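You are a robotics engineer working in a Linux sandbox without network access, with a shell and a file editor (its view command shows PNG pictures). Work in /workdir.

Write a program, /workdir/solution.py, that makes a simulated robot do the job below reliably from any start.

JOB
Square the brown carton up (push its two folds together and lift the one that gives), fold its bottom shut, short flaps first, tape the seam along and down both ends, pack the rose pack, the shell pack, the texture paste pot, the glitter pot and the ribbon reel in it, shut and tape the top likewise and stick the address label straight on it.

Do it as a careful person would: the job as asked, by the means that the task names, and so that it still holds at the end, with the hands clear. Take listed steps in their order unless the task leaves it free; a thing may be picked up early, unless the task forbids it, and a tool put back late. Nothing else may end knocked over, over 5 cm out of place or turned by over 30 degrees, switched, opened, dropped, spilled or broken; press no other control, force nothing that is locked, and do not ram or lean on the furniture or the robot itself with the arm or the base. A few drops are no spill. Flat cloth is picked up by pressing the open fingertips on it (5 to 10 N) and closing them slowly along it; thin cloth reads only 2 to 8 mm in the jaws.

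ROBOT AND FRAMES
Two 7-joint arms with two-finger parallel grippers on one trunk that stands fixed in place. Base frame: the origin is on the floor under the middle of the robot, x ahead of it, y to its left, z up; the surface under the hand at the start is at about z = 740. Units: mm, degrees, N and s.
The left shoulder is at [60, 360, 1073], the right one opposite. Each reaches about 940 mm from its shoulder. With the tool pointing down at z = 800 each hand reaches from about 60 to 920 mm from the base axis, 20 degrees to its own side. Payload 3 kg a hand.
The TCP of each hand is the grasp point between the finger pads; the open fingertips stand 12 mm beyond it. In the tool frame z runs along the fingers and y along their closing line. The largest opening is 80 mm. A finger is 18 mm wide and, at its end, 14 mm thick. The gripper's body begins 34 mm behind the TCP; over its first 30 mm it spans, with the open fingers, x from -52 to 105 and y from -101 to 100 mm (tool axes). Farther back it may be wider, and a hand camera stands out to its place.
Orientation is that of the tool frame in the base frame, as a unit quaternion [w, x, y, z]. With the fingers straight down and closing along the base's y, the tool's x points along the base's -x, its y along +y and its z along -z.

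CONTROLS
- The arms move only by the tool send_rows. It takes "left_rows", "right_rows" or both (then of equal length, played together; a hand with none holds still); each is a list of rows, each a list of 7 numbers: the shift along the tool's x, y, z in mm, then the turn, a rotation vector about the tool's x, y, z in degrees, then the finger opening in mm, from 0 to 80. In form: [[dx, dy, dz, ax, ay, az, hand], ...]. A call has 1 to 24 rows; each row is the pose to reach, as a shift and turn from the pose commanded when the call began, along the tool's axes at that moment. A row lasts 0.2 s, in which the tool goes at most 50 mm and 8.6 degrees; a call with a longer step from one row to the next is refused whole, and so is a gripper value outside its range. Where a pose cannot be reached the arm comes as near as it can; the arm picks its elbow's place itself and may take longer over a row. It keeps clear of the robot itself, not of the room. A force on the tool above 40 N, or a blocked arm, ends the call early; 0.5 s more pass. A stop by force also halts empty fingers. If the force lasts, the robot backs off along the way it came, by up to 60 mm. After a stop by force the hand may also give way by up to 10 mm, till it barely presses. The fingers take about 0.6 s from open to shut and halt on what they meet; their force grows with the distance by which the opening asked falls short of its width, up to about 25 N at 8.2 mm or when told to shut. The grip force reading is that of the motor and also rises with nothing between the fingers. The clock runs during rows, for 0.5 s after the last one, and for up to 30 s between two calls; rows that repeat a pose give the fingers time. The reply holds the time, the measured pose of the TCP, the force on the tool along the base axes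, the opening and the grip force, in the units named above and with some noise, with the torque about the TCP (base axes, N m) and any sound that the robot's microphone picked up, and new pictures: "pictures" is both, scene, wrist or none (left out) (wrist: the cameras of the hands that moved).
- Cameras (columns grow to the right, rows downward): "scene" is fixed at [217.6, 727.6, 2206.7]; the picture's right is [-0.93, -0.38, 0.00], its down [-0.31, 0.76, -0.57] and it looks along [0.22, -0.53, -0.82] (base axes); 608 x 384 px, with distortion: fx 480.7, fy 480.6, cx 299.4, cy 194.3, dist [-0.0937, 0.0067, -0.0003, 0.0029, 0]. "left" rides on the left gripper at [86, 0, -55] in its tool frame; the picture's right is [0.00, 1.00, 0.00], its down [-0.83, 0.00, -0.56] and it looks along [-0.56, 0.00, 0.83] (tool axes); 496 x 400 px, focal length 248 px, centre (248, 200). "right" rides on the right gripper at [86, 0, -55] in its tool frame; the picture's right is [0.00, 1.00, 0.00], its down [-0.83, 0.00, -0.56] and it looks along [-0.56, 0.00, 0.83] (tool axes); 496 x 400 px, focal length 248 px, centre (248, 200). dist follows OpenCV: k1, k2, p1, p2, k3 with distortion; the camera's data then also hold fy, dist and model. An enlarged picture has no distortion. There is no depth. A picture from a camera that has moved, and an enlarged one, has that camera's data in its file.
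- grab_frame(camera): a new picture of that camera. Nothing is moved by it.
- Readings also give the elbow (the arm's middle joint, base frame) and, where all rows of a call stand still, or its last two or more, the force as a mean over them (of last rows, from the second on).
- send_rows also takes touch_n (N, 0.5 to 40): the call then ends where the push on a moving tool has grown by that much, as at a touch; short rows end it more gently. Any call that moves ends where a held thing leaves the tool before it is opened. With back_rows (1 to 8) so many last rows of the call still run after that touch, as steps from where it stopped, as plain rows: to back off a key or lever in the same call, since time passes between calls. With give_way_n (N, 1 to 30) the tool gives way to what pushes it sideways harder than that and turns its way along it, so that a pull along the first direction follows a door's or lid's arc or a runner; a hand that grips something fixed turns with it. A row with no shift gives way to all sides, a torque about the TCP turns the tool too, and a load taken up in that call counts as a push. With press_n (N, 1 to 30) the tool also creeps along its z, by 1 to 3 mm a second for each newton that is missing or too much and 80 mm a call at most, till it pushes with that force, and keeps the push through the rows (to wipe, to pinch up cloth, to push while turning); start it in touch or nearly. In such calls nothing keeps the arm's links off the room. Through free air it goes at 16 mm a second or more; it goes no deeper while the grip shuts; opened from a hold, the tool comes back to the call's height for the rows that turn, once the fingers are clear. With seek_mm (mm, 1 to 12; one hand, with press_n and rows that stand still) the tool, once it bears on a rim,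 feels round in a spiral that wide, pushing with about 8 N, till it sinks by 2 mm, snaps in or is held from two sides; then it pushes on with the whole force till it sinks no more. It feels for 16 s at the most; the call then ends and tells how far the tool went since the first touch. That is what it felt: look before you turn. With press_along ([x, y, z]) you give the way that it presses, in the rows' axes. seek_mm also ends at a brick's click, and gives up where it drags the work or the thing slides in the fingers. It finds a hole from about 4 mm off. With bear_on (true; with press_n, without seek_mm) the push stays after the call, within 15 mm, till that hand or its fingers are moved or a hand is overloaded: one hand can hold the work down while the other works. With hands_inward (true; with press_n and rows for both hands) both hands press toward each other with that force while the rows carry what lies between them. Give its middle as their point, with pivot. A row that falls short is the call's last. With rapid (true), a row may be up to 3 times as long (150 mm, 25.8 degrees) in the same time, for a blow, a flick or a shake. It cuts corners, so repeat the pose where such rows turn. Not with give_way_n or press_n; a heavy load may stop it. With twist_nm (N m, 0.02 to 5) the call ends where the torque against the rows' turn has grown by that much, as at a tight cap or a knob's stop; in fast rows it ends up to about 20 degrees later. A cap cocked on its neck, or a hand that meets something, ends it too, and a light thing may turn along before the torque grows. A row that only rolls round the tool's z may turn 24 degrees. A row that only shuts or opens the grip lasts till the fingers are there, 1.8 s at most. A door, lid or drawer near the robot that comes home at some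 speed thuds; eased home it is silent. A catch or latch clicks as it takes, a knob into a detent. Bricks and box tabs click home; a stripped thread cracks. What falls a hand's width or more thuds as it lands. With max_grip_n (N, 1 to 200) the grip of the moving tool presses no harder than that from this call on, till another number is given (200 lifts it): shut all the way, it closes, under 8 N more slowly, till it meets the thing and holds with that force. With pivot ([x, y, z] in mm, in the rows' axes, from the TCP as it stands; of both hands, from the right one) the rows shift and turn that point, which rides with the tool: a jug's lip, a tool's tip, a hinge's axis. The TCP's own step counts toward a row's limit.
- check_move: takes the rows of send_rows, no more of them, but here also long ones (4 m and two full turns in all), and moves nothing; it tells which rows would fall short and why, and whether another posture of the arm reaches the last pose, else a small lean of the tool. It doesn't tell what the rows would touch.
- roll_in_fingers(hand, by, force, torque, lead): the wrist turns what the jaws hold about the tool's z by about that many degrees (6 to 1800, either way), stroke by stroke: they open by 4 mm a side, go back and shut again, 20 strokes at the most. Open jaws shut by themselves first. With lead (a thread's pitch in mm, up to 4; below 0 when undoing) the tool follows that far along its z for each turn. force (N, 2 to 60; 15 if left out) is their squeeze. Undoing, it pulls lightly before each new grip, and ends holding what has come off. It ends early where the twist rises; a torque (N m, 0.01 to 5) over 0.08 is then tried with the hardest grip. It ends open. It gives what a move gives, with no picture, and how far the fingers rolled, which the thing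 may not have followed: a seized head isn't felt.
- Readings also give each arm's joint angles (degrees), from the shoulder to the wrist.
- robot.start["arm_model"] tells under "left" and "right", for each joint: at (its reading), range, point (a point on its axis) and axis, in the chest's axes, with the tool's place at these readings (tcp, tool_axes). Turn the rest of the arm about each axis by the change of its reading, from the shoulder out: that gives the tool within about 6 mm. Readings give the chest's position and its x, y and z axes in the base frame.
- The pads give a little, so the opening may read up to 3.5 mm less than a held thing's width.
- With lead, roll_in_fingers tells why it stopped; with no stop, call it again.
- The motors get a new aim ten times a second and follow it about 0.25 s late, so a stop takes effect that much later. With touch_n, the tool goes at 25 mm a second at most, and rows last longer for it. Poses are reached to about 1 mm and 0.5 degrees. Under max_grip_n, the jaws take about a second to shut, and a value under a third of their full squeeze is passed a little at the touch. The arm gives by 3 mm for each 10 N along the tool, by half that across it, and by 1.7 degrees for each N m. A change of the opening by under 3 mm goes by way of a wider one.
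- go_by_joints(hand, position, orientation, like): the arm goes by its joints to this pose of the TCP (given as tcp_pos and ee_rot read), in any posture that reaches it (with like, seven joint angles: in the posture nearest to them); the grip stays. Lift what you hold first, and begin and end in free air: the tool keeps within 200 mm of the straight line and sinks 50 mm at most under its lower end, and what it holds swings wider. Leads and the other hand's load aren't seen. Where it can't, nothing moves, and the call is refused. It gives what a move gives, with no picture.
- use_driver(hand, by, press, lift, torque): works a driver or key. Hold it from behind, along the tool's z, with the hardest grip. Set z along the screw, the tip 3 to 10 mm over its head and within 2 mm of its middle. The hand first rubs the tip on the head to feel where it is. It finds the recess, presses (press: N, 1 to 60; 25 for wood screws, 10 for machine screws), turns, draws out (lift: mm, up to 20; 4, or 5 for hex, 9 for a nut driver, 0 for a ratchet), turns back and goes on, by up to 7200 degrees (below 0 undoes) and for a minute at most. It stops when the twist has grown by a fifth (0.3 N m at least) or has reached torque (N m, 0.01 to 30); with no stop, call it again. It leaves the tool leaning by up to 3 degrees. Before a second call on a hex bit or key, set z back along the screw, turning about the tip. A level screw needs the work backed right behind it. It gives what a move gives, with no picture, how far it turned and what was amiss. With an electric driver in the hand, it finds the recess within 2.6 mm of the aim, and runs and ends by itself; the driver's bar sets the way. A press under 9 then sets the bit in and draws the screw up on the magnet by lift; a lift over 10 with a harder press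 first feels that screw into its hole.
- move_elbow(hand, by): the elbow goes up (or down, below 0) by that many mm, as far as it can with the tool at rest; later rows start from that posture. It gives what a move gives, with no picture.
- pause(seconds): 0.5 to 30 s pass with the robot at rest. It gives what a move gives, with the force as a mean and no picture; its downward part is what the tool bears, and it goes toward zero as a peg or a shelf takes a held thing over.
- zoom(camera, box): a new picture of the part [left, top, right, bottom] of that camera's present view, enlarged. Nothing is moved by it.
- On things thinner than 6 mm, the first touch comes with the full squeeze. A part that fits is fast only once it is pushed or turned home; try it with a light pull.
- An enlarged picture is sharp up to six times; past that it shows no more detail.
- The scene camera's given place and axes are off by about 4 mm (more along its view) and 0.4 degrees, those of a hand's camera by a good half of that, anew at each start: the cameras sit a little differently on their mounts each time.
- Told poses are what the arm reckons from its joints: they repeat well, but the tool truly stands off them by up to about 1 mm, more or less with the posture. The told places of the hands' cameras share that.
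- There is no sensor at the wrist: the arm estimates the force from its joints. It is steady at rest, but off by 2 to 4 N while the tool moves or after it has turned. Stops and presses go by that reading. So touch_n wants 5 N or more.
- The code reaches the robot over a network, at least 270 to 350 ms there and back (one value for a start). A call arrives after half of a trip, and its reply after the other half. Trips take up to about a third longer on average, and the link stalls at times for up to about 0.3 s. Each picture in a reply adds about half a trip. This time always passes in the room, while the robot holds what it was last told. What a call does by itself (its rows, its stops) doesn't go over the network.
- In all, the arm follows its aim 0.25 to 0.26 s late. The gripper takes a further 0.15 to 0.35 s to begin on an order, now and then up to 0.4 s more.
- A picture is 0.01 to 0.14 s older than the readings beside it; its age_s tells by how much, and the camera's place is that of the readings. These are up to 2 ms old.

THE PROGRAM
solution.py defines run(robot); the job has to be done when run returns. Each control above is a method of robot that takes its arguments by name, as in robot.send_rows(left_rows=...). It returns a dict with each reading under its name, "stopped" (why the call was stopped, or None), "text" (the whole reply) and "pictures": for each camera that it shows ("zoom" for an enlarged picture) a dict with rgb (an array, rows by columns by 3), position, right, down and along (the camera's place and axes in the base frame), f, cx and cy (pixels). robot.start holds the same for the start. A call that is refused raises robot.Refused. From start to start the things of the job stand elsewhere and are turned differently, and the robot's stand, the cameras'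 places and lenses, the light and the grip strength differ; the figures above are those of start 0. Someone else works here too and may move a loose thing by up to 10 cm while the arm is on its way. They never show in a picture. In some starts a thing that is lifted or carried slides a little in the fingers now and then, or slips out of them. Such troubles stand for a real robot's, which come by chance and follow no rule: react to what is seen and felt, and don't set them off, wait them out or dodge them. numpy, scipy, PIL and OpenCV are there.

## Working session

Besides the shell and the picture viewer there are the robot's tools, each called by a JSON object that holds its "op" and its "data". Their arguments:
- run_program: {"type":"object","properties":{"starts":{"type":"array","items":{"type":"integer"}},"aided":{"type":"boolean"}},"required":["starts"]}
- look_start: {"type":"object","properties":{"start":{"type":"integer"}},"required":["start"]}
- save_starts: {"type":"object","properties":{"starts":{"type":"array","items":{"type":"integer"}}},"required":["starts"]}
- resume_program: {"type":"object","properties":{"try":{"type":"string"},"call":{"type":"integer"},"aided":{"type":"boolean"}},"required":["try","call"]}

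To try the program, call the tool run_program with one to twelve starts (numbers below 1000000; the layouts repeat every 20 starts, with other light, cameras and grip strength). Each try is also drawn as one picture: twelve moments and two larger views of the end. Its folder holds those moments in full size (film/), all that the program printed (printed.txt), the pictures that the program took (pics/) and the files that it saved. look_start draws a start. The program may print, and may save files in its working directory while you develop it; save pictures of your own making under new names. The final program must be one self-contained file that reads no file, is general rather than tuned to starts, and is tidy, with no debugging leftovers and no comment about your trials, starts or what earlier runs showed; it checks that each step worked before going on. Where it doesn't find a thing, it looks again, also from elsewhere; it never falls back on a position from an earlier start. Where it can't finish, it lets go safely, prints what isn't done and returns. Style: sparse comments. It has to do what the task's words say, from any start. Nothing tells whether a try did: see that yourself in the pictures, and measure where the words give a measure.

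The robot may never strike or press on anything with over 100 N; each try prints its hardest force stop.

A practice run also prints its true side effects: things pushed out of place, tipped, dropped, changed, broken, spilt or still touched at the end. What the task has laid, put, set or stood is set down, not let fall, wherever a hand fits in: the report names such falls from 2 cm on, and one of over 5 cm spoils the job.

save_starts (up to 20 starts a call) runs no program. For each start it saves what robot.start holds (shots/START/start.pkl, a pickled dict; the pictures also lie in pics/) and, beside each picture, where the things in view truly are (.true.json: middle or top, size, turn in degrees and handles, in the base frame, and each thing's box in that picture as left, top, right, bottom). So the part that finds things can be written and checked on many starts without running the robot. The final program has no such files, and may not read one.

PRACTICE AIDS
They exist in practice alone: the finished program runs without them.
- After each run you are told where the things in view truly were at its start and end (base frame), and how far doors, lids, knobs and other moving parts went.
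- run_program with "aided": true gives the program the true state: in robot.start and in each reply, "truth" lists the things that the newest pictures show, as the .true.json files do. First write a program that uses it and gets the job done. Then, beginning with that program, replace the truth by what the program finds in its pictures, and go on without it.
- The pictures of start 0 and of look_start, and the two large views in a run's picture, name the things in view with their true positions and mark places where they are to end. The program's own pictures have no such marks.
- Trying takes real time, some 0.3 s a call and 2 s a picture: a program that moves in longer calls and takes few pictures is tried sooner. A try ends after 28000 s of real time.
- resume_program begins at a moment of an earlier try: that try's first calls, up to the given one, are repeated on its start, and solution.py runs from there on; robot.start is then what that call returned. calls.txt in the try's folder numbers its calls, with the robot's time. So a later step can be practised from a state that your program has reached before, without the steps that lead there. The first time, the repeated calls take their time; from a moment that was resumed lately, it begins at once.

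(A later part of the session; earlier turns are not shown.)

```bash
cd /workdir && ls runs | tail -15 && tail -30 runs/113_start435/log.txt && echo ------- && tail -45 runs/113_start432/log.txt
```

```text
110_start419
111_start419
112_start418
113_start411
113_start419
113_start420
113_start423
113_start426
113_start430
113_start431
113_start432
113_start434
113_start435
113_start438
113_start439
  . 109 t265 tape/use_gun/take_gun:1110 | r [483 -655 1069] F[-1 -2 -4] w21.9 ## r[-26 -5 -8 125 -1 60 -41]535
  . 110 t271 tape/use_gun/roll_tape:1160 | r [724 -247 1142] F[-2 3 -4] w21.9 ## r[-16 37 9 80 77 105 55]440
  . 111 t272 tape/use_gun/roll_tape:1160 | r [744 -222 1138] F[-1 5 -2] w21.9 ## r[-14 40 10 75 77 103 65]434
  p14 right tape/use_gun/roll_tape
    moved teal tape gun [501. -636. 769.] -> [760. -217. 1110.] 103.0 92 [956.0, 1265.0]
    in hand (np.float64(2.081443275186465), np.float64(0.39567445491870146)) (array([-28.2, 17. , 1.8]), 92) grip 34.3
  . 113 t275 use_gun/roll_tape/roll:1157 | r [734 -206 1025] F[-1 6 -4] w21.9 ## r[-12 46 9 80 74 98 54]342
  . 114 t279 use_gun/roll_tape/roll:1157 | r [709 -210 1073] F[0 7 -4] w21.9 ## r[-13 37 10 88 75 99 55]390
  . 115 t281 use_gun/roll_tape/roll:1157 | r [741 -204 1137] F[-1 5 -3] w21.9 ## r[-13 38 11 77 76 99 64]443
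  p15 right tape/use_gun/roll_tape
    moved teal tape gun [760. -217. 1110.] -> [758. -200. 1109.] -106.0 90 [956.0, 1263.0]
    in hand (np.float64(2.1577166717962375), np.float64(0.6193348217677048)) (array([-28.3, 17.7, 1.9]), 90) grip 34.1
  . 117 t284 use_gun/roll_tape/roll:1157 | r [734 -205 1025] F[0 6 -3] w21.9 ## r[-13 46 11 80 73 97 54]343
  . 118 t287 use_gun/roll_tape/roll:1157 | r [702 -212 1073] F[-1 6 -4] w21.9 ## r[-13 35 9 90 75 99 54]392
  . 119 t290 use_gun/roll_tape/roll:1157 | r [741 -204 1138] F[-2 6 -3] w21.9 ## r[-12 38 10 77 76 100 64]442
  p16 right tape/use_gun/roll_tape
    in hand (np.float64(2.326437610969838), np.float64(0.7398183314897206)) (array([-28.4, 17.6, 1.3]), 90) grip 34.0
  . 121 t293 use_gun/roll_tape/roll:1157 | r [734 -206 1025] F[-1 5 -3] w21.9 ## r[-12 45 10 80 74 97 54]345
  . 122 t296 use_gun/roll_tape/roll:1157 | r [696 -213 1074] F[2 7 -3] w21.9 ## r[-14 34 10 92 74 98 53]394
  . 123 t298 use_gun/roll_tape/roll:1157 | r [741 -204 1137] F[-1 6 -3] w21.9 ## r[-13 38 12 77 75 99 64]444
  p17 right tape/use_gun/roll_tape
    in hand (np.float64(1.908528647695169), np.float64(0.9887761471311585)) (array([-28.1, 17.2, 2.5]), 89) grip 34.0
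  . 125 t302 use_gun/roll_tape/roll:1157 | r [734 -206 1025] F[-1 7 -4] w21.9 ## r[-12 45 9 80 74 98 54]344
  . 126 t305 use_gun/roll_tape/roll:1157 | r [690 -214 1074] F[5 6 -5] w22.1 heard: rip## r[-14 33 9 93 75 99 52]393
  . 127 t309 use_gun/roll_tape/roll:1157 | r [611 -228 1099] F[1 2 -4] w21.9 ## r[-18 19 10 112 75 100 19]422
  . 128 t312 tape/use_gun/roll_tape:1182 | r [611 -228 1073] F[-2 2 -5] w21.9 ## r[-18 21 10 112 74 99 17]400
FAILED tape1 Stuck('the roller does not meet the flaps') tape:1121/use_gun:1139/roll_tape:1183
      true [550. -239. 861.] az 10 up 1.00 th 87 kb=90 lb=90 fb=90 ft=2 
      true [550. -239. 861.] az 11 up 1.00 th 87 kb=90 lb=90 fb=90 
      true [550. -239. 861.] az 10 up 1.00 th 87 B 
-------
  . 344 t796 hunt/park/rise:757 | r [611 -192 1060] F[2 0 2] w79.7 ## r[4 21 13 90 2 92 17]542
  . 345 t799 hunt/park/ready:180 | r [411 -521 1120] F[2 -3 3] w79.7 ## r[-14 -31 -9 141 -5 70 -20]587
  . 346 t802 hunt/peer/ready:180 | l [644 66 986] F[-2 -3 1] w79.7 ## l[14 39 14 73 2 90 26]466
  p47 left pack/take/find/hunt
  . 348 t805 hunt/peer/ready:180 | l [624 2 986] F[0 -3 0] w79.7 ## l[19 42 15 69 3 91 32]465
  p48 left pack/take/find/hunt
  . 350 t810 pack/take/ready:180 | l [589 -66 994] F[0 0 1] w79.7 ## l[25 37 23 76 -21 82 -25]474
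  . 351 t811 pack/take:1352 | l [589 -66 923] F[-1 0 -1] w79.7 ## l[25 42 22 80 -23 76 -23]403
  p49 left pack/take/feel
  . 353 t814 pack/take/feel:1334 | l [581 -33 793] F[1 1 2] w0.0 ## l[0 46 34 116 -13 6 -42]205
  . 354 t816 pack/take/feel:1335 | l [581 -34 786] F[0 -1 2] w0.0 ## l[1 47 33 116 -13 5 -42]198
  . 355 t817 pack/take/feel:1338 | l [581 -34 800] F[-1 -2 -1] w0.0 ## l[0 46 34 116 -12 6 -41]213
  . 356 t819 pack/take:1355 | l [579 -26 797] F[0 -1 -1] w66.3 ## l[0 45 34 118 -13 5 -41]208
  . 357 t821 pack/take:1356 | l [580 -27 786] F[1 0 2] w66.1 ## l[0 47 33 117 -13 4 -42]198
  . 358 t822 pack/take:1363 | l [579 -26 798] F[0 -2 -1] w66.3 ## l[0 45 34 118 -13 5 -41]208
  . 359 t824 hunt/peer/rise:757 | l [578 -26 986] F[-1 -2 -1] w66.3 ## l[-18 25 55 120 -2 24 -42]397
  . 360 t827 hunt/peer/ready:180 | l [622 4 987] F[-1 -2 -1] w80.1 ## l[11 43 26 70 -4 90 35]464
  p50 left pack/take/find/hunt
    moved rose pack [511. -198. 762.] -> [516. -201. 807.] -177.0 62 [777.0, 836.0]
    moved shell pack [600. -184. 760.] -> [601. -181. 776.] -1.0 62 [745.0, 807.0]
    moved texture paste pot [606. -184. 793.] -> [608. -150. 790.] -150.0 61 [748.0, 831.0]
    moved glitter pot [505. -209. 796.] -> [507. -175. 772.] -163.0 62 [741.0, 804.0]
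  . 362 t830 hunt/peer/rise:757 | l [622 4 1059] F[-1 -2 0] w80.1 ## l[13 41 26 62 -4 100 36]538
  . 363 t832 hunt/peer/ready:180 | l [691 100 1095] F[-1 -3 0] w80.1 ## l[7 38 23 61 -7 97 26]574
  p51 left pack/take/find/hunt
  . 365 t835 peer/ready/jump:163 JUMP | l [581 100 1085] F[-1 -2 -1] w80.1 ## l[22 20 1 87 9 95 23]567
  p52 left pack/take/find/hunt
  . 367 t839 hunt/peer/ready:180 | l [691 329 1095] F[-1 -3 -1] w80.1 ## l[8 24 -6 80 3 90 1]577
  p53 left pack/take/find/hunt
    moved teal tape gun [616. -698. 769.] -> [669. -554. 769.] 27.0 0 [740.0, 798.0]
  . 369 t842 hunt/peer/ready:180 | l [581 331 1084] F[-1 -3 -1] w80.1 ## l[8 10 -6 101 2 93 2]569
  p54 left pack/take/find/hunt
  . 371 t846 hunt/park/ready:180 | l [411 360 1121] F[-2 -3 -1] w80.1 ## l[8 -38 -7 146 -5 72 4]588
  . 372 t849 hunt/peer/ready:180 | r [690 -199 1096] F[2 -1 2] w79.7 ## r[6 28 11 74 -1 92 16]577
  p55 right pack/take/find/hunt
  . 374 t852 hunt/peer/ready:180 | r [582 -200 1085] F[2 0 2] w79.7 ## r[4 14 12 96 4 94 16]568
  p56 right pack/take/find/hunt
  . 376 t857 hunt/peer/ready:180 | r [691 -480 1096] F[2 -2 3] w79.7 ## r[-11 26 1 77 -3 91 -10]577
  p57 right pack/take/find/hunt
  . 378 t860 hunt/peer/ready:180 | r [581 -480 1085] F[2 -1 2] w79.7 ## r[-11 12 0 98 -5 93 -11]569
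  p58 right pack/take/find/hunt
FAILED reel Stuck('the ribbon reel is not to be seen') pack:1395/take:1343/find:1265
      true [560. -175. 829.] az -176 up -0.48 th 88 kb=90 lb=90 fb=90 ft=-49 
      true [560. -175. 829.] az -176 up -0.48 th 88 kb=90 lb=90 fb=90 ft=-49 
      true [560. -175. 829.] az -176 up -0.48 th 88 kb=90 lb=90 fb=90 ft=-49 
```

```bash
cd /workdir && cat src/job.py
```

```text
FLAP, CARD = 71.0, 3.5
HALF_LONG, HALF_WIDE = 101.75, 71.75
LONG_HINGE, SHORT_HINGE = 50.7, 46.7
ON_FLAPS, ON_BOTTOM = LONG_HINGE + FLAP, LONG_HINGE + CARD / 2
FLAT = field(-172, 172, -121, 121)
TABLE_TOP = Place((0, 0), 0, TABLE), (2000, 2000), 0
GUN_HIGH = vec(560, -420, 1100), turn(Z, 10) @ DOWN
RIGHT_SHOULDER = vec(60, -360, 1073)
SIDE = {'left': 1, 'right': -1}
OTHER = {'left': 'right', 'right': 'left'}
LABEL, LABEL_HEIGHT = 'address label', 75
ON_BOARD, ON_ANOTHER = 6, 34
GENTLE, FIRM = 19, 200

# Where the fingertips go along the carton, the hand's lean there, the thing's slant, and the grip's depth and offset.
BERTHS = {'rose pack': (-56, 10, 32, 10, 30), 'shell pack': (52, 7, 42, 10, 27), 'texture paste pot': (55, 10, 0, 12, 0),
          'glitter pot': (-56, 10, 0, 12, 0), 'ribbon reel': (-4, -7, 0, 10, 0)}


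def touch(point, side, tilt, opening=0):
    """The fingertips' lowest edge at point, the camera toward side and the hand leaning that way."""
    t = np.radians(tilt)
    R = tool(-Z * np.cos(t) - side * np.sin(t), side)
    return point - R @ vec(9 * np.sign(tilt), 0, 12), R, opening


def nip(sheet, a, z, pitch, opening=None):
    """The fingertips above and below a level sheet, pointing along it, down by pitch and a little to the left."""
    R = tool(sheet.a * cos(pitch) - Z * sin(pitch), sheet.b) @ turn(Y, 9)
    return sheet.at(a, 0, z) - 12 * R[:, 2], R, opening


def handle(gun, a, z, opening=None, tilt=0, by=0):
    """The fingers astride the gun's handle, with the camera toward its end unless the hand is turned by so much."""
    return gun.at(a, -27, 29 + z), touch(Z, heading(gun.deg + 180 + by), tilt)[1], opening


def dragging(gun, goal, lean, by):
    """Poses that drag a gun to goal by its handle, the wrist leaning toward the shoulder for a longer reach."""
    tip = turn(np.cross(gun.mid - RIGHT_SHOULDER, Z), lean)
    poses = [handle(place, -85, z, None, 0, by) for place, z in ((gun, 260), (gun, 3), (gun, 12), (goal, 12), (goal, 3))]
    return [(p, tip @ R) for p, R, _ in poses]


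def flipping(gun, home, by):
    """Poses that swing an upturned gun through under its handle's end while the hand turns about."""
    return ([handle(gun, -150, z, None, 26) for z in (290, 6, 290)]
            + [handle(home, -30, 290, None, tilt, by * t) for t, tilt in ((0, 26), (0.5, -15), (1, -56))]
            + [handle(home, a, z, None, tilt, by) for a, z, tilt in ((-20, 230, -56), (-100, 165, -54), (-145, 90, -48), (-160, 2, -40))])


def tipping(gun, home, side):
    """Poses that take a gun on its edge by the roll and lean it over toward its plate."""
    p, R, _ = handle(home.place(0, -60 * side), -8, 60, None, 30)
    edge, rolls = home.at(0, -27 - 35 * side), [turn(home.a, -side * deg) for deg in (0, 24, 48)]
    return ([handle(gun, -8, z, None, 30) for z in (290, 59, 90)] + [(p + 30 * Z, R)]
            + [(edge + roll @ (p - edge), roll @ R) for roll in rolls])


def clamp(h, axle, deg, half):
    """The open fingertips against a side of the carton, half its width from axle, and turned by deg about it."""
    inward = -SIDE[h] * axle.b
    R = turn(axle.b, deg) @ tool(inward * cos(27) - Z * sin(27), Z)
    return axle.mid - inward * half - R @ vec(9, 0, 12), R, 50


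def sin(deg):
    return np.sin(np.radians(deg))


def cos(deg):
    return np.cos(np.radians(deg))


def hand_points(p, R, opening):
    """Points on the outside of a hand in that pose."""
    blocks = (((-9, 9), opening / 2 + 14, (12,)), ((-11, 11), opening / 2 + 26, (-7,)), ((-52,), 22, (-44, -79)),
              ((73, 105), 25, (-41,)), ((-45, 0, 45), 35, (-110, -160, -220)),
              *(((-19, -10, 0, 10, 19), y, (-34, -50, -70, -105)) for y in range(21, 102, 10)))
    wrist_knob = [(x, y, -142) for x in (-20, 20) for y in (-60, -80, -100)]
    return p + np.array([(x, s * y, z) for xs, y, zs in blocks for x in xs for z in zs for s in (-1, 1)] + wrist_knob) @ R.T


def clearance(points, blocks):
    """The least distance of the points from upright blocks (top face, half sides, rounding)."""
    least = np.inf
    for top, half, rounding in blocks:
        d = points - top.mid
        out = np.abs(d @ np.c_[top.a, top.b]) - half
        aside = np.linalg.norm(np.maximum(out, 0), axis=1) + np.minimum(out.max(axis=1), 0) - rounding
        least = min(least, np.maximum(aside, d[:, 2]).min())
    return least


class Packer(Arms):
    def __init__(self, robot):
        super().__init__(robot)
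        self.lens = {h: np.zeros(3) for h in HANDS}
        self.wood = {h: None for h in HANDS}
        self.things, self.packed, self.gun_home = {}, [], None

    def picture(self, h):
        return self.robot.grab_frame(camera=h)['pictures'][h]

    def shot(self, h):
        return Shot(self.picture(h), self.width(h), self.lens[h], self.wood[h])

    def rise(self, h, z):
        p = self.pos(h)
        if p[2] < z - 5:
            with suppress(Short):
                self.move(h, vec(p[0], p[1], z))

    def park(self, h, clear_of=0):
        p = vec(410, max(360, clear_of + 290) if h == 'left' else -520, 1120)
        if np.linalg.norm(self.pos(h) - p) > 20:
            self.rise(h, 1060)
            self.ready(h, [(p, DOWN)])
        if abs(self.joints(h)[2]) > 10:
            self.ready(h, [(p, DOWN)], sway=0)

    def peer(self, h, eye):
        """A shot straight down from eye, or aslant from nearer by where the arm is too short."""
        for lean, back in ((24, 0), (14, 55), (4, 115), (-6, 185)):
            R = turn(Y, lean) @ DOWN
            p = eye - back * X - R @ LENS
            if self.chain[h].follow([(p, R)])[1] > 8:
                break
        self.rise(h, min(p[2], 1060))
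        self.grip[h] = 80
        self.ready(h, [(p, R)])
        if self.width(h) < 78:
            self.move(h, grip=80)
        return self.shot(h)

    def search(self, what, find, y):
        for x, aside in ((580, 0), (470, -90), (680, -90), (680, 70), (470, 70)):
            found = find(self.peer('right', vec(x, y + aside, 1220)))
            if found:
                return found
        raise Stuck('the %s is not to be seen' % what)

    def survey(self):
        pics = {h: [self.robot.start['pictures'][h]] for h in HANDS}
        self.path({'left': [(vec(420, 130, 1230), DOWN, 80)], 'right': [(vec(290, -330, 1230), DOWN, 80)]})
        pics['right'].append(self.picture('right'))
        self.move('right', vec(420, -400, 1230))
        shots = []
        for h in HANDS:
            pics[h].append(self.picture(h))
            offset = lens_offset(pics[h])
            self.lens[h] = self.lens[h] if offset is None else offset
            shots.append(Shot(pics[h][-1], 80, self.lens[h]))
            self.wood[h] = shots[-1].wood
        self.box = find_flat(shots[1]) or self.search('flat carton', find_flat, -280)
        self.gun = find_gun(shots[1]) or self.search('tape gun', find_gun, -540)
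        self.bench = Bench(shots, find_front(Shot(pics['right'][1], 80, self.lens['right'])), self.box)
        self.note_things(shots[0])
        self.station = self.choose_station()

    def choose_station(self):
        spots = self.bench.spots(112, 540)
        room = self.bench.clear(spots, 13, field(-105, 140, -75, 75) + field(-101, 101, -175, 175))
        hand = np.vstack([hand_points(*clamp('left', Place((x, 0), deg, TABLE + z), tip, 88))
                          for x, deg, z, tip in ((0, 0, 118, 50), (-24, 0, 103, -58), (0, 12, 76, 32))])
        blocks = self.blocks()
        room = np.minimum(room, [2.5 * clearance(hand + vec(*spot, 0), blocks) for spot in spots])
        mid = spots[np.argmax(np.minimum(room, 25) - 0.1 * np.linalg.norm((spots - (552, -190)) * (1.5, 1), axis=1))]
        return Place(mid, np.interp(mid[0], (550, 620), (13, 9)), TABLE)

    def see_flat(self):
        self.park('left')
        for dx, height, within in ((0, 400, 130), (-80, 480, 300), (60, 480, 300)):
            flat = find_flat(self.peer('right', self.box.at(z=height) + dx * X), self.box.mid, within)
            if flat:
                self.box = flat
                return flat
        raise Stuck('the flat carton is not to be seen')

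    def see_box(self, sides, ends=None, size=(206, 152, 14)):
        """Finds the carton from above; sides and ends are the heights of its outline."""
        for height, within in ((240, 110), (240, 110), (330, 200), (240, 110), (240, 110)):
            self.view = self.peer('right', self.box.at(z=sides + height))
            box = find_box(self.view, self.box, within, size, sides, ends or (sides, sides))
            last, self.box = self.box, box or self.box
            if last.near(box, 35):
                return box
        raise Stuck('the carton does not look as it should')

    def choose_bed(self):
        """Where both hands fit beside the flat carton's folds, with its bottom flaps toward the robot."""
        need = FLAT + field(-292, -172, -24, 24) + field(-250, -172, -105, 105) + field(172, 245, -20, 20)
        spots, best = self.bench.spots(82, 450), (-np.inf,)
        for deg in range(-100, -79, 5):
            worth = (np.minimum(self.bench.clear(spots, deg, need), 28) - 0.4 * abs(deg + 90)
                     - 0.06 * np.linalg.norm(spots - (530, -290), axis=1))
            best = max(best, (worth.max(), deg, np.argmax(worth)))
        return Place(spots[best[2]], best[1], TABLE)

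    def slide_flat(self):
        goal, spots = self.choose_bed(), self.bench.spots(82, 450)
        for _ in range(7):
            flat = self.see_flat()
            by = wrap(goal.deg - flat.deg)
            if abs(by) < 4 and np.linalg.norm(goal.mid - flat.mid) < 12:
                return
            by, parts = np.clip(by + 3 * np.sign(by), -110, 110), np.linspace(0.2, 1, 5)
            room = np.min([self.bench.clear(mids, deg, FLAT) for t in parts for mids, deg in (
                (flat.mid[:2] + (spots - flat.mid[:2]) * t, flat.deg + 0.1 * by * t), (spots, flat.deg + by * (0.1 + 0.8 * t)),
                (spots + (goal.mid[:2] - spots) * t, flat.deg + by * (0.9 + 0.1 * t)))], axis=0)
            via = spots[np.argmax(np.minimum(room, 25) - 0.03 * np.linalg.norm(spots - (flat.mid + goal.mid)[:2] / 2, axis=1))]

            def on(mid, part, z):
                return touch(Place(mid, flat.deg + by * part, TABLE).at(15, 0, z), heading(180 + by * (part - 0.5)), 0, 80)

            self.ready('right', [on(flat.mid, 0, 90), on(flat.mid, 0, 8), on(via, 0.5, 8), on(goal.mid, 1, 8)])
            self.move('right', *on(flat.mid, 0, 20))
            self.move('right', *on(flat.mid, 0, -2), touch_n=7)
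            z = self.pos('right')[2] - TABLE - 12 - 2
            self.path({'right': [on(flat.mid, 0, z), on(via, 0.1, z), on(via, 0.9, z), on(goal.mid, 1, z)]}, speed=80, spin=25)
            self.move('right', *on(goal.mid, 1, 60))
        raise Stuck('the flat carton does not slide into place')

    def pry(self, flat, first):
        """Pushes the folds together, lifts the right one and bends the carton so far over that it springs back square."""
        def stop(tilt, z, back=0):
            return touch(flat.at(-177 - back - 18 * cos(tilt), 0, z), -flat.a, tilt, 24)

        def swing(deg):
            return 140 * (flat.a * cos(deg) + Z * sin(deg))

        def hook(deg, a, z=0):
            opening = np.interp(deg, (48, 77), (70, 40))
            return flat.at(20 + a, 0, 7.7 + z) + swing(deg) - R @ vec(0, np.sign(R[:, 1] @ flat.a) * opening / 2, 12), R, opening

        R = tool(-Z * cos(12) - flat.a * sin(12), -flat.b)
        degs = [first] + [deg for deg in (4, 12, 28, 45, 62, 77) if deg > first]
        squeezes, tilts = np.interp(degs, (4, 12, 25, 45, 77), (20.5, 18.5, 11.5, 5.5, 3)), np.interp(degs, (28, 72), (2, 26))
        tilt = 2 + 0.45 * first
        self.ready('right', [hook(first, 22, 100), hook(first, 22), hook(130, 0)])
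        self.ready('left', [stop(tilt, 110 + first), stop(tilt, 0), stop(26, 0)])
        self.path({'left': [stop(tilt, 60), stop(tilt, 10)], 'right': [hook(first, 22, 50), hook(first, 22)]}, speed=100)
        self.move('left', *stop(tilt, -6), touch_n=7, speed=12)
        floor = self.pos('left')[2] - stop(tilt, 0)[0][2] + 0.6
        self.move('left', *stop(tilt, floor))
        for deg, squeeze, tilt in zip(degs, squeezes, tilts):
            self.path({'right': [hook(deg, -squeeze)], 'left': [stop(tilt, floor + max(deg - 45, 0) / 7)]}, speed=25, hold=1)
            if deg == 0 and self.force('right') @ flat.a < 10:
                raise Missed
        if not self.move('right', self.aim['right'][0] - swing(77) / 7, touch_n=12, speed=12):
            raise Missed
        hub = self.pos('right') - swing(77)
        self.move('right', hub + swing(78) * 0.945, hold=1)
        self.path({'left': [stop(26, 80, 5), stop(26, 140, 110)]}, speed=120)
        self.path({'right': [(hub + swing(deg) * np.interp(deg, (92, 134), (0.945, 0.975)),) for deg in range(88, 138, 7)]},
                  speed=35, hold=8)
        self.path({'right': [(hub + swing(deg) + Z * 2,) for deg in (130, 120, 110, 100, 90)]}, speed=60)

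    def see_sleeve(self):
        self.park('left')
        for height in (390, 390, 480, 390, 390):
            opened, flat = find_sleeve(self.peer('right', self.box.at(-70, 0, height)), self.box)
            last, self.box = self.box, flat or self.box
            if last.near(flat, 35):
                return opened
        raise Stuck('the carton does not look as it should')

    def square(self):
        bed, opened = self.box, 0
        for _ in range(5):
            with suppress(Stuck):
                self.pry(self.box, max(opened - 13, 0))
            self.move('right', self.aim['right'][0] + 25 * self.box.a + 60 * Z, speed=60)
            opened = self.see_sleeve()
            if opened == 90:
                self.box = self.box.place(-70)
                return
            if opened < 10 and not bed.near(self.box, 30):
                self.slide_flat()
        raise Stuck('the carton does not square up')

    def tip_over(self, start, end, half, first, lift):
        """Clamps the carton between both hands at start and sets it down at end, a quarter turn away from the robot."""
        def pose(h, t, z, deg, gap):
            return clamp(h, Place(start.mid + (end.mid - start.mid) * t, start.deg + (end.deg - start.deg) * t, z), deg, half + gap)

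        def both(*ways, **opts):
            return self.path({h: [pose(h, *w) for w in ways] for h in HANDS}, **opts)

        def course(h, deg):
            ways = [(0, 1070, 0, 70), (0, low, deg, 15), *[(t, TABLE + lift, deg + 90 * t, 0) for t in (0, 1)], (1, down, deg + 90, 15)]
            return [pose(h, *w) for w in ways]

        def ease(deg):
            room = min(clearance(hand_points(*w), self.blocks() + [TABLE_TOP]) for w in course('left', deg))
            return min(self.chain['left'].follow(course('left', deg))[1], 10) + 0.3 * min(room, 10)

        low, down = start.mid[2], end.mid[2]
        first = max((first + d for d in (0, -3, 3, -6, 6, -10, -15)), key=ease)
< truncated lines 301-565 >
... HALF_WIDE + up * (55 - max(deg, 0) / 9)
        return point + out * (1.75 + gap + 9 * abs(R[:, 0] @ out)) - 12 * R[:, 2], R, 0

    def spread(self):
        """Bends both long top flaps outward, to let a hand down to the rim."""
        def inside(h, deg, z=0):
            side = SIDE[h] * self.box.b
            return touch(self.box.at(z=ON_BOTTOM + LONG_HINGE + 55 * cos(deg) + 1.75 * sin(deg) + z)
                         + side * (HALF_WIDE + 55 * sin(deg) - 1.75 * cos(deg)), side, 20)

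        for h in HANDS[::-1]:
            self.grip[h] = 0
            self.ready(h, [inside(h, 20, 90), inside(h, -14), inside(h, 100)])
        self.path({h: [inside(h, -14, 40), inside(h, -14)] for h in HANDS}, speed=100)
        self.path({h: [inside(h, deg) for deg in (0, 15, 30, 45, 60, 75, 90, 100)] for h in HANDS}, speed=60, hold=1)
        self.path({h: [inside(h, deg, z) for deg, z in ((75, 2), (50, 2), (45, 130))] for h in HANDS}, speed=120)
        self.see_spread()

    def note_things(self, shot, wanted=None):
        """Notes where the label and the goods outside the carton are, and tells which ones the shot shows."""
        def upright(name, foot):
            return find_good(shot, name, vec(*shot.eye[:2], TABLE + foot + GOODS[name][3]), 420, self.box)

        found = {name: upright(name, ON_BOARD) for name in GOODS if name not in self.packed}
        if wanted in found:
            found[wanted] = found[wanted] or find_fallen(shot, wanted, self.box) or upright(wanted, ON_ANOTHER)
        found[LABEL] = find_label(shot, vec(*shot.eye[:2], TABLE + LABEL_HEIGHT), 520)
        found = {name: top for name, top in found.items() if top and top.mid[1] < 520 and in_sight(shot, top.mid, self.box)}
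        self.things.update(found)
        return found

    def hunt(self, name):
        """Looks for a thing where it was, then all over the table, till two sightings agree."""
        def above(point):
            away = (point - self.box.mid) * (1, 1, 0)
            return point + vec(-20, 0, 300) + 2 * max(180 - np.linalg.norm(away), 0) * unit(away)

        near = [top.mid for other, top in self.things.items() if other == name or name not in self.things]
        eyes = [vec(self.bench.front + x, y, 1170) for y in (100, 330, -200, -480) for x in (230, 80)]
        sightings = [self.things.get(name)]
        for eye in ([above(np.mean(near, axis=0))] if near else []) + eyes:
            for _ in range(3):
                h = 'left' if eye[1] > -110 else 'right'
                self.park(OTHER[h])
                top = self.note_things(self.peer(h, eye), name).get(name)
                if not top:
                    break
                if any(top.near(other, 25) for other in sightings):
                    return top
                sightings.append(top)
                eye = above(top.mid)
        return None

    def find(self, name):
        top = self.hunt(name)
        if not top:
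            raise Stuck('the %s is not to be seen' % name)
        return top

    def berth(self, name, z=0, inward=0):
        a, lean = BERTHS[name][:2]
        R = touch(Z, -np.sign(a) * self.box.a, lean)[1]
        passing = np.interp(z, (27, 36), (0, 10))  # the hand's body has to pass a short flap's edge
        a -= np.sign(a * lean) * max(inward, passing)
        return self.box.at(a, 0, ON_BOTTOM * 2 - 46 * cos(lean) + 19 * abs(sin(lean)) + z) - 12 * R[:, 2], R

    def blocks(self, but=None):
        """The goods and the label's feeder as obstacles."""
        blocks = []
        for name, place in self.things.items():
            if name == LABEL:
                blocks += [(place, (35, 20), 10), (place.place(38), (60, 60), 1)]
            elif name != but:
                a, b = np.array(GOODS[name][1:3]) / 2
                blocks.append((place, (0, 0), a) if a == b else (place, (a - 5, b - 5), 5))
        return blocks

    def grips(self, name):
        """The ways to grip a thing: the side, lean and sway of the hand, the depth, offset and width, and a cost."""
        (_, length, width, height), (_, lean, hang, depth, offset) = GOODS[name], BERTHS[name]
        if self.things[name].fallen == 'end':
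            return [(deg, tilt, 0, 13, 0, width, -tilt / 2) for tilt in (40, 30, 20, 10) for deg in (90, 270)]
        if self.things[name].fallen:
            return [(deg, tilt, 0, 14 if hang else width / 2 + 4, 0, across, -tilt / 10) for tilt in (10, -20, -32, -45)
                    for deg, across in ((0, height), (180, height), (90, length), (270, length)) if across < 60]
        if hang:
            slants = np.linspace((hang, depth, offset), (lean, depth - 2, offset - 16), 4)
            return [(deg, lean - tilt, sway, deep, off, width, abs(sway) - tilt / 2 + (off - best) / 3) for deg in (0, 180)
                    for tilt, deep, best in slants for off in {best, offset} for sway in (0, -4, 4, -8, 8)]
        return [(deg, tilt, 0, depth, 0, width, cost) for deg in range(0, 360, 15)
                for tilt, cost in ((lean, 0), (-25, (lean + 25) / 2), (28, 20))]

    def plan_pick(self, name, leeway):
        """The hand, the poses and the width for taking a thing so that it hangs as wanted in the carton."""
        top, options = self.things[name], []
        near_hands = ('left',) if top.mid[1] > 200 else HANDS
        blocks = self.blocks(name) + [(self.box.place(z=150), (92, 120), 10), (self.box.place(z=172), (95, 65), 10), TABLE_TOP]
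        for deg, tilt, sway, depth, offset, width, cost in self.grips(name):
            side = heading(top.deg + deg)
            R = turn(side, sway) @ touch(Z, side, tilt)[1]
            p = top.mid - depth * Z - offset * side - 12 * R[:, 2]
            room = clearance(hand_points(p, R, width + 14), blocks)
            cost -= 4 * min(room, leeway) + 0.1 * min(room, 20)
            options += [(cost, near_hands, 12, p, R, width), (cost + 3, HANDS, 8, p, R, width)]
        for _, hands, margin, p, R, width in sorted(options, key=lambda o: o[0]):
            for tip in (-15, 10):
                look = touch(Z, heading(azimuth(R[:, 0])), tip)[1]
                poses = [(top.mid + z * Z - 35 * look[:, 0], look) for z in (230, 95)]
                if clearance(hand_points(*poses[1], 80), blocks) < 5:
                    poses[1] = poses[1][0] + 65 * Z, look
                poses += [(p, R), (p + 230 * Z, R), self.berth(name, 190), self.berth(name)]
                spare, h = max((self.chain[h].follow(poses)[1], h) for h in hands)
                if spare > margin:
                    return h, poses, width
        raise Stuck('the %s is out of reach' % name)

    def feel(self, h, name, R, tries):
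        """Looks at a thing from close by, touches its top, and tells how far that is from where it was thought to be."""
        top = self.things[name]
        now = find_good(self.shot(h), name, top.mid, 120, self.box)
        if not top.near(now, 14):
            if tries < 2:
                raise Missed
            now = top.place(z=ON_ANOTHER)
        on_top = now.mid - R @ vec(-9 * np.sign(R[2, 0]), 0, 12)
        self.path({h: [(on_top + 50 * Z, R, 0), (on_top + 6 * Z,)]}, speed=100, hold=1)
        if not self.move(h, on_top + (TABLE - 6 + GOODS[name][3] - now.mid[2]) * Z, touch_n=6, speed=10):
            raise Missed
        lower = min(self.pos(h)[2] - on_top[2], 0)
        self.move(h, on_top + 15 * Z, speed=100)
        return now.mid - top.mid + lower * Z

    def take(self, name, tries):
        """Takes a thing up and tells with which hand."""
        top = self.find(name)
        h, poses, width = self.plan_pick(name, 7 + 2 * tries)
        p, R = poses[2]
        self.park(OTHER[h], p[1])
        self.grip[h] = 80
        self.ready(h, poses)
        if top.fallen:
            before, opening = p - 70 * R[:, 2], width + 22
        else:
            self.move(h, *poses[1])
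            p = p + self.feel(h, name, R, tries)
            before, opening = p + 26 * Z, width + 14
        self.move(h, before, R, opening, speed=100, hold=3)
        if not self.move(h, p, touch_n=10):
            self.move(h, grip=0, hold=2, max_grip_n=GENTLE)
            if abs(self.width(h) + 1.5 - width) < 5 or top.fallen and self.width(h) > 20:
                self.taken_at[h] = p, R
                self.path({h: [(before,), (vec(*before[:2], p[2] + 230),)]}, speed=150)
                return h
            self.move(h, grip=opening, hold=2)
        self.move(h, before)
        raise Missed

    def lay_down(self, h, name):
        """A pack that meets the floor early hangs too steeply: it is stood farther in and tipped over its lower edge."""
        z = self.pos(h)[2] - self.berth(name)[0][2]
        if z > 7:
            inward, self.grip[h] = min(2 * z, 40), 0
            arc = (z + 5, 0), (z + 5, inward), (z, inward), (z - 5, inward / 2), (z - 16, 0)
            with suppress(Bumped):
                self.path({h: [self.berth(name, *w) for w in arc]}, speed=20, hold=1)

    def stow(self, h, name):
        self.move(h, *self.berth(name, 190), speed=150)
        self.move(h, *self.berth(name, 45), speed=100)
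        width = self.width(h)
        down = [self.berth(name, z) for z in (36, 27, -8, -8)]
        if self.path({h: down + [(None, None, width + 9)]}, hold=3, touch_n=13 if name.endswith('pot') else 26):
            if name.endswith('pack'):
                self.lay_down(h, name)
            self.move(h, grip=width + 9, hold=3)
        del self.taken_at[h]
        self.move(h, *self.berth(name, 190), max_grip_n=FIRM)
        return width > 20

    def see_spread(self):
        self.park('left')
        self.see_box(148, (170, 170), (206, 256, 8))

    def pack(self, name):
        for tries in range(7):
            try:
                stowed = self.stow(self.take(name, tries), name)
            except Missed:
                continue
            except (Slipped, Bumped, Short):
                stowed = False
                self.clear_hands()
            self.see_spread()
            inside = lies_in(self.view, self.box, name)
            if stowed and inside or (stowed or inside) and not self.hunt(name):
                self.packed.append(name)
                del self.things[name]
                return
        raise Stuck('the %s could not be packed' % name)

    def raise_flaps(self):
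        self.see_spread()
        for h in HANDS[::-1]:
            self.grip[h] = 0
            p, R, _ = self.outside(h, ON_BOTTOM, -52, 25)
            aside = p + SIDE[h] * self.box.b * 25
            self.ready(h, [(aside + 150 * Z, R), (p, R), self.outside(h, ON_BOTTOM, 48)])
            self.path({h: [(aside + 20 * Z,), (p,)]}, speed=120)
        self.path({h: [self.outside(h, ON_BOTTOM, deg) for deg in np.linspace(-52, 14, 7)] for h in HANDS}, speed=50, hold=1)
        self.path({h: [self.outside(h, ON_BOTTOM, -10, 40)] for h in HANDS}, speed=100)
        self.park('left')
        if not self.station.near(self.see_box(ON_BOTTOM + ON_FLAPS, (ON_BOTTOM + ON_FLAPS - 4,) * 2), 45):
            self.carry(ON_BOTTOM + ON_FLAPS)

    def peel(self, goal):
        for _ in range(5):
            sheet = self.find(LABEL)
            self.park('right')
            self.ready('left', [nip(sheet, -70, 200, 35), nip(sheet, -70, 0, 35), nip(sheet, -12, 140, 35),
                                nip(goal, 0, 110, 50), nip(goal, -24, 11, 50)])
            self.move('left', *nip(sheet, -70, 70, 35))
            if not sheet.near(find_label(self.shot('left'), sheet.mid, 130), 10):
                continue
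            self.move('left', *nip(sheet, -70, 0, 35, 36), speed=100)
            self.move('left', *nip(sheet, -30, 0, 35), speed=40)
            self.path({'left': [nip(sheet, -28, 7, 35, 20), nip(sheet, -28, 8, 35, 5)]}, speed=20, hold=3)
            self.move('left', grip=0, hold=5, give_way_n=4)
            self.path({'left': [nip(sheet, a, z, 35) for a, z in ((-27, 14), (-24, 24), (-19, 36), (-13, 52))]}, speed=25)
            self.move('left', *nip(sheet, -12, 140, 35), speed=150)
            if not sheet.near(find_label(self.shot('left'), sheet.mid, 130), 10):
                self.taken_at['left'] = nip(sheet, -30, 10, 35)[:2]
                return
        raise Stuck('the label does not come off its feeder')

    def label(self):
        def dab(a, z, b=0, bearing=-45, tilt=35):
            return touch(goal.at(a, b, z), heading(goal.deg + bearing), tilt)

        goal = self.box.place(-3, 33, 2 * ON_BOTTOM)
        self.peel(goal)
        self.grip['right'] = 0
        self.ready('right', [dab(80, 200, -220, -45, 0), dab(75, 50, -55), dab(30, 0), dab(-30, 0, 0, -90, 0)])
        self.path({'left': [nip(goal, 2, 110, 50), nip(goal, 2, 70, 50)]}, speed=150)
        self.move('right', *dab(75, 50, -55), speed=150)
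        del self.taken_at['left']
        self.path({'left': [nip(goal, a, z, 50) for a, z in ((2, 59), (-8, 50), (-17, 35), (-22.5, 21), (-24.5, 12.5))]},
                  speed=25, hold=1)
        self.path({'right': [dab(60, 25), dab(28, 8)]}, speed=80)
        self.move('right', *dab(28, -3), speed=15, hold=2)
        self.move('left', *nip(goal, -21, 16, 50, 10), hold=3)
        self.move('left', *nip(goal, -55, 28, 50), speed=20)
        self.path({'left': [nip(goal, -70, 60, 50), nip(goal.place(0, 260), -70, 150, 50)]})
        self.park('left')
        for a, b in ((0, 14), (-30, 14), (-30, -14), (0, -14), (30, -14), (30, 14)):
            self.path({'right': [(self.aim['right'][0] + 14 * Z,), dab(a, 6, b, -90, 0)]}, speed=80, hold=1)
            self.move('right', *dab(a, -3, b, -90, 0), speed=12, hold=2)
        self.see_box(2 * ON_BOTTOM, size=SHUT)
        sheet = find_label(self.view, goal.mid, 130)
        if not goal.near(sheet, 30) or abs(wrap(sheet.deg - self.box.deg, 180)) > 5:
            raise Stuck('the label does not lie straight on the carton')

    def clear_hands(self):
        for h in HANDS * 2:
            with suppress(Stuck, self.robot.Refused):
                self.put_back(h)
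                if not self.grip[h]:
                    self.move(h, grip=min(self.width(h) + 20, 80), hold=2)
                self.park(h)

    def steps(self):
        return [('finding the carton and the tape gun', self.survey),
                ('laying the carton ready', self.slide_flat),
                ('squaring it up', self.square),
                ('standing it up', self.stand_up),
                ('folding the bottom', self.fold, ON_FLAPS),
                ('taping the bottom', self.tape, ON_FLAPS),
                ('turning it over', self.turn_over),
                ('opening the top', self.spread),
                *[('packing the ' + name, self.pack, name) for name in GOODS],
                ('raising the top flaps', self.raise_flaps),
                ('folding the top', self.fold, ON_BOTTOM),
                ('taping the top', self.tape, ON_BOTTOM),
                ('sticking the label on', self.label)]
```

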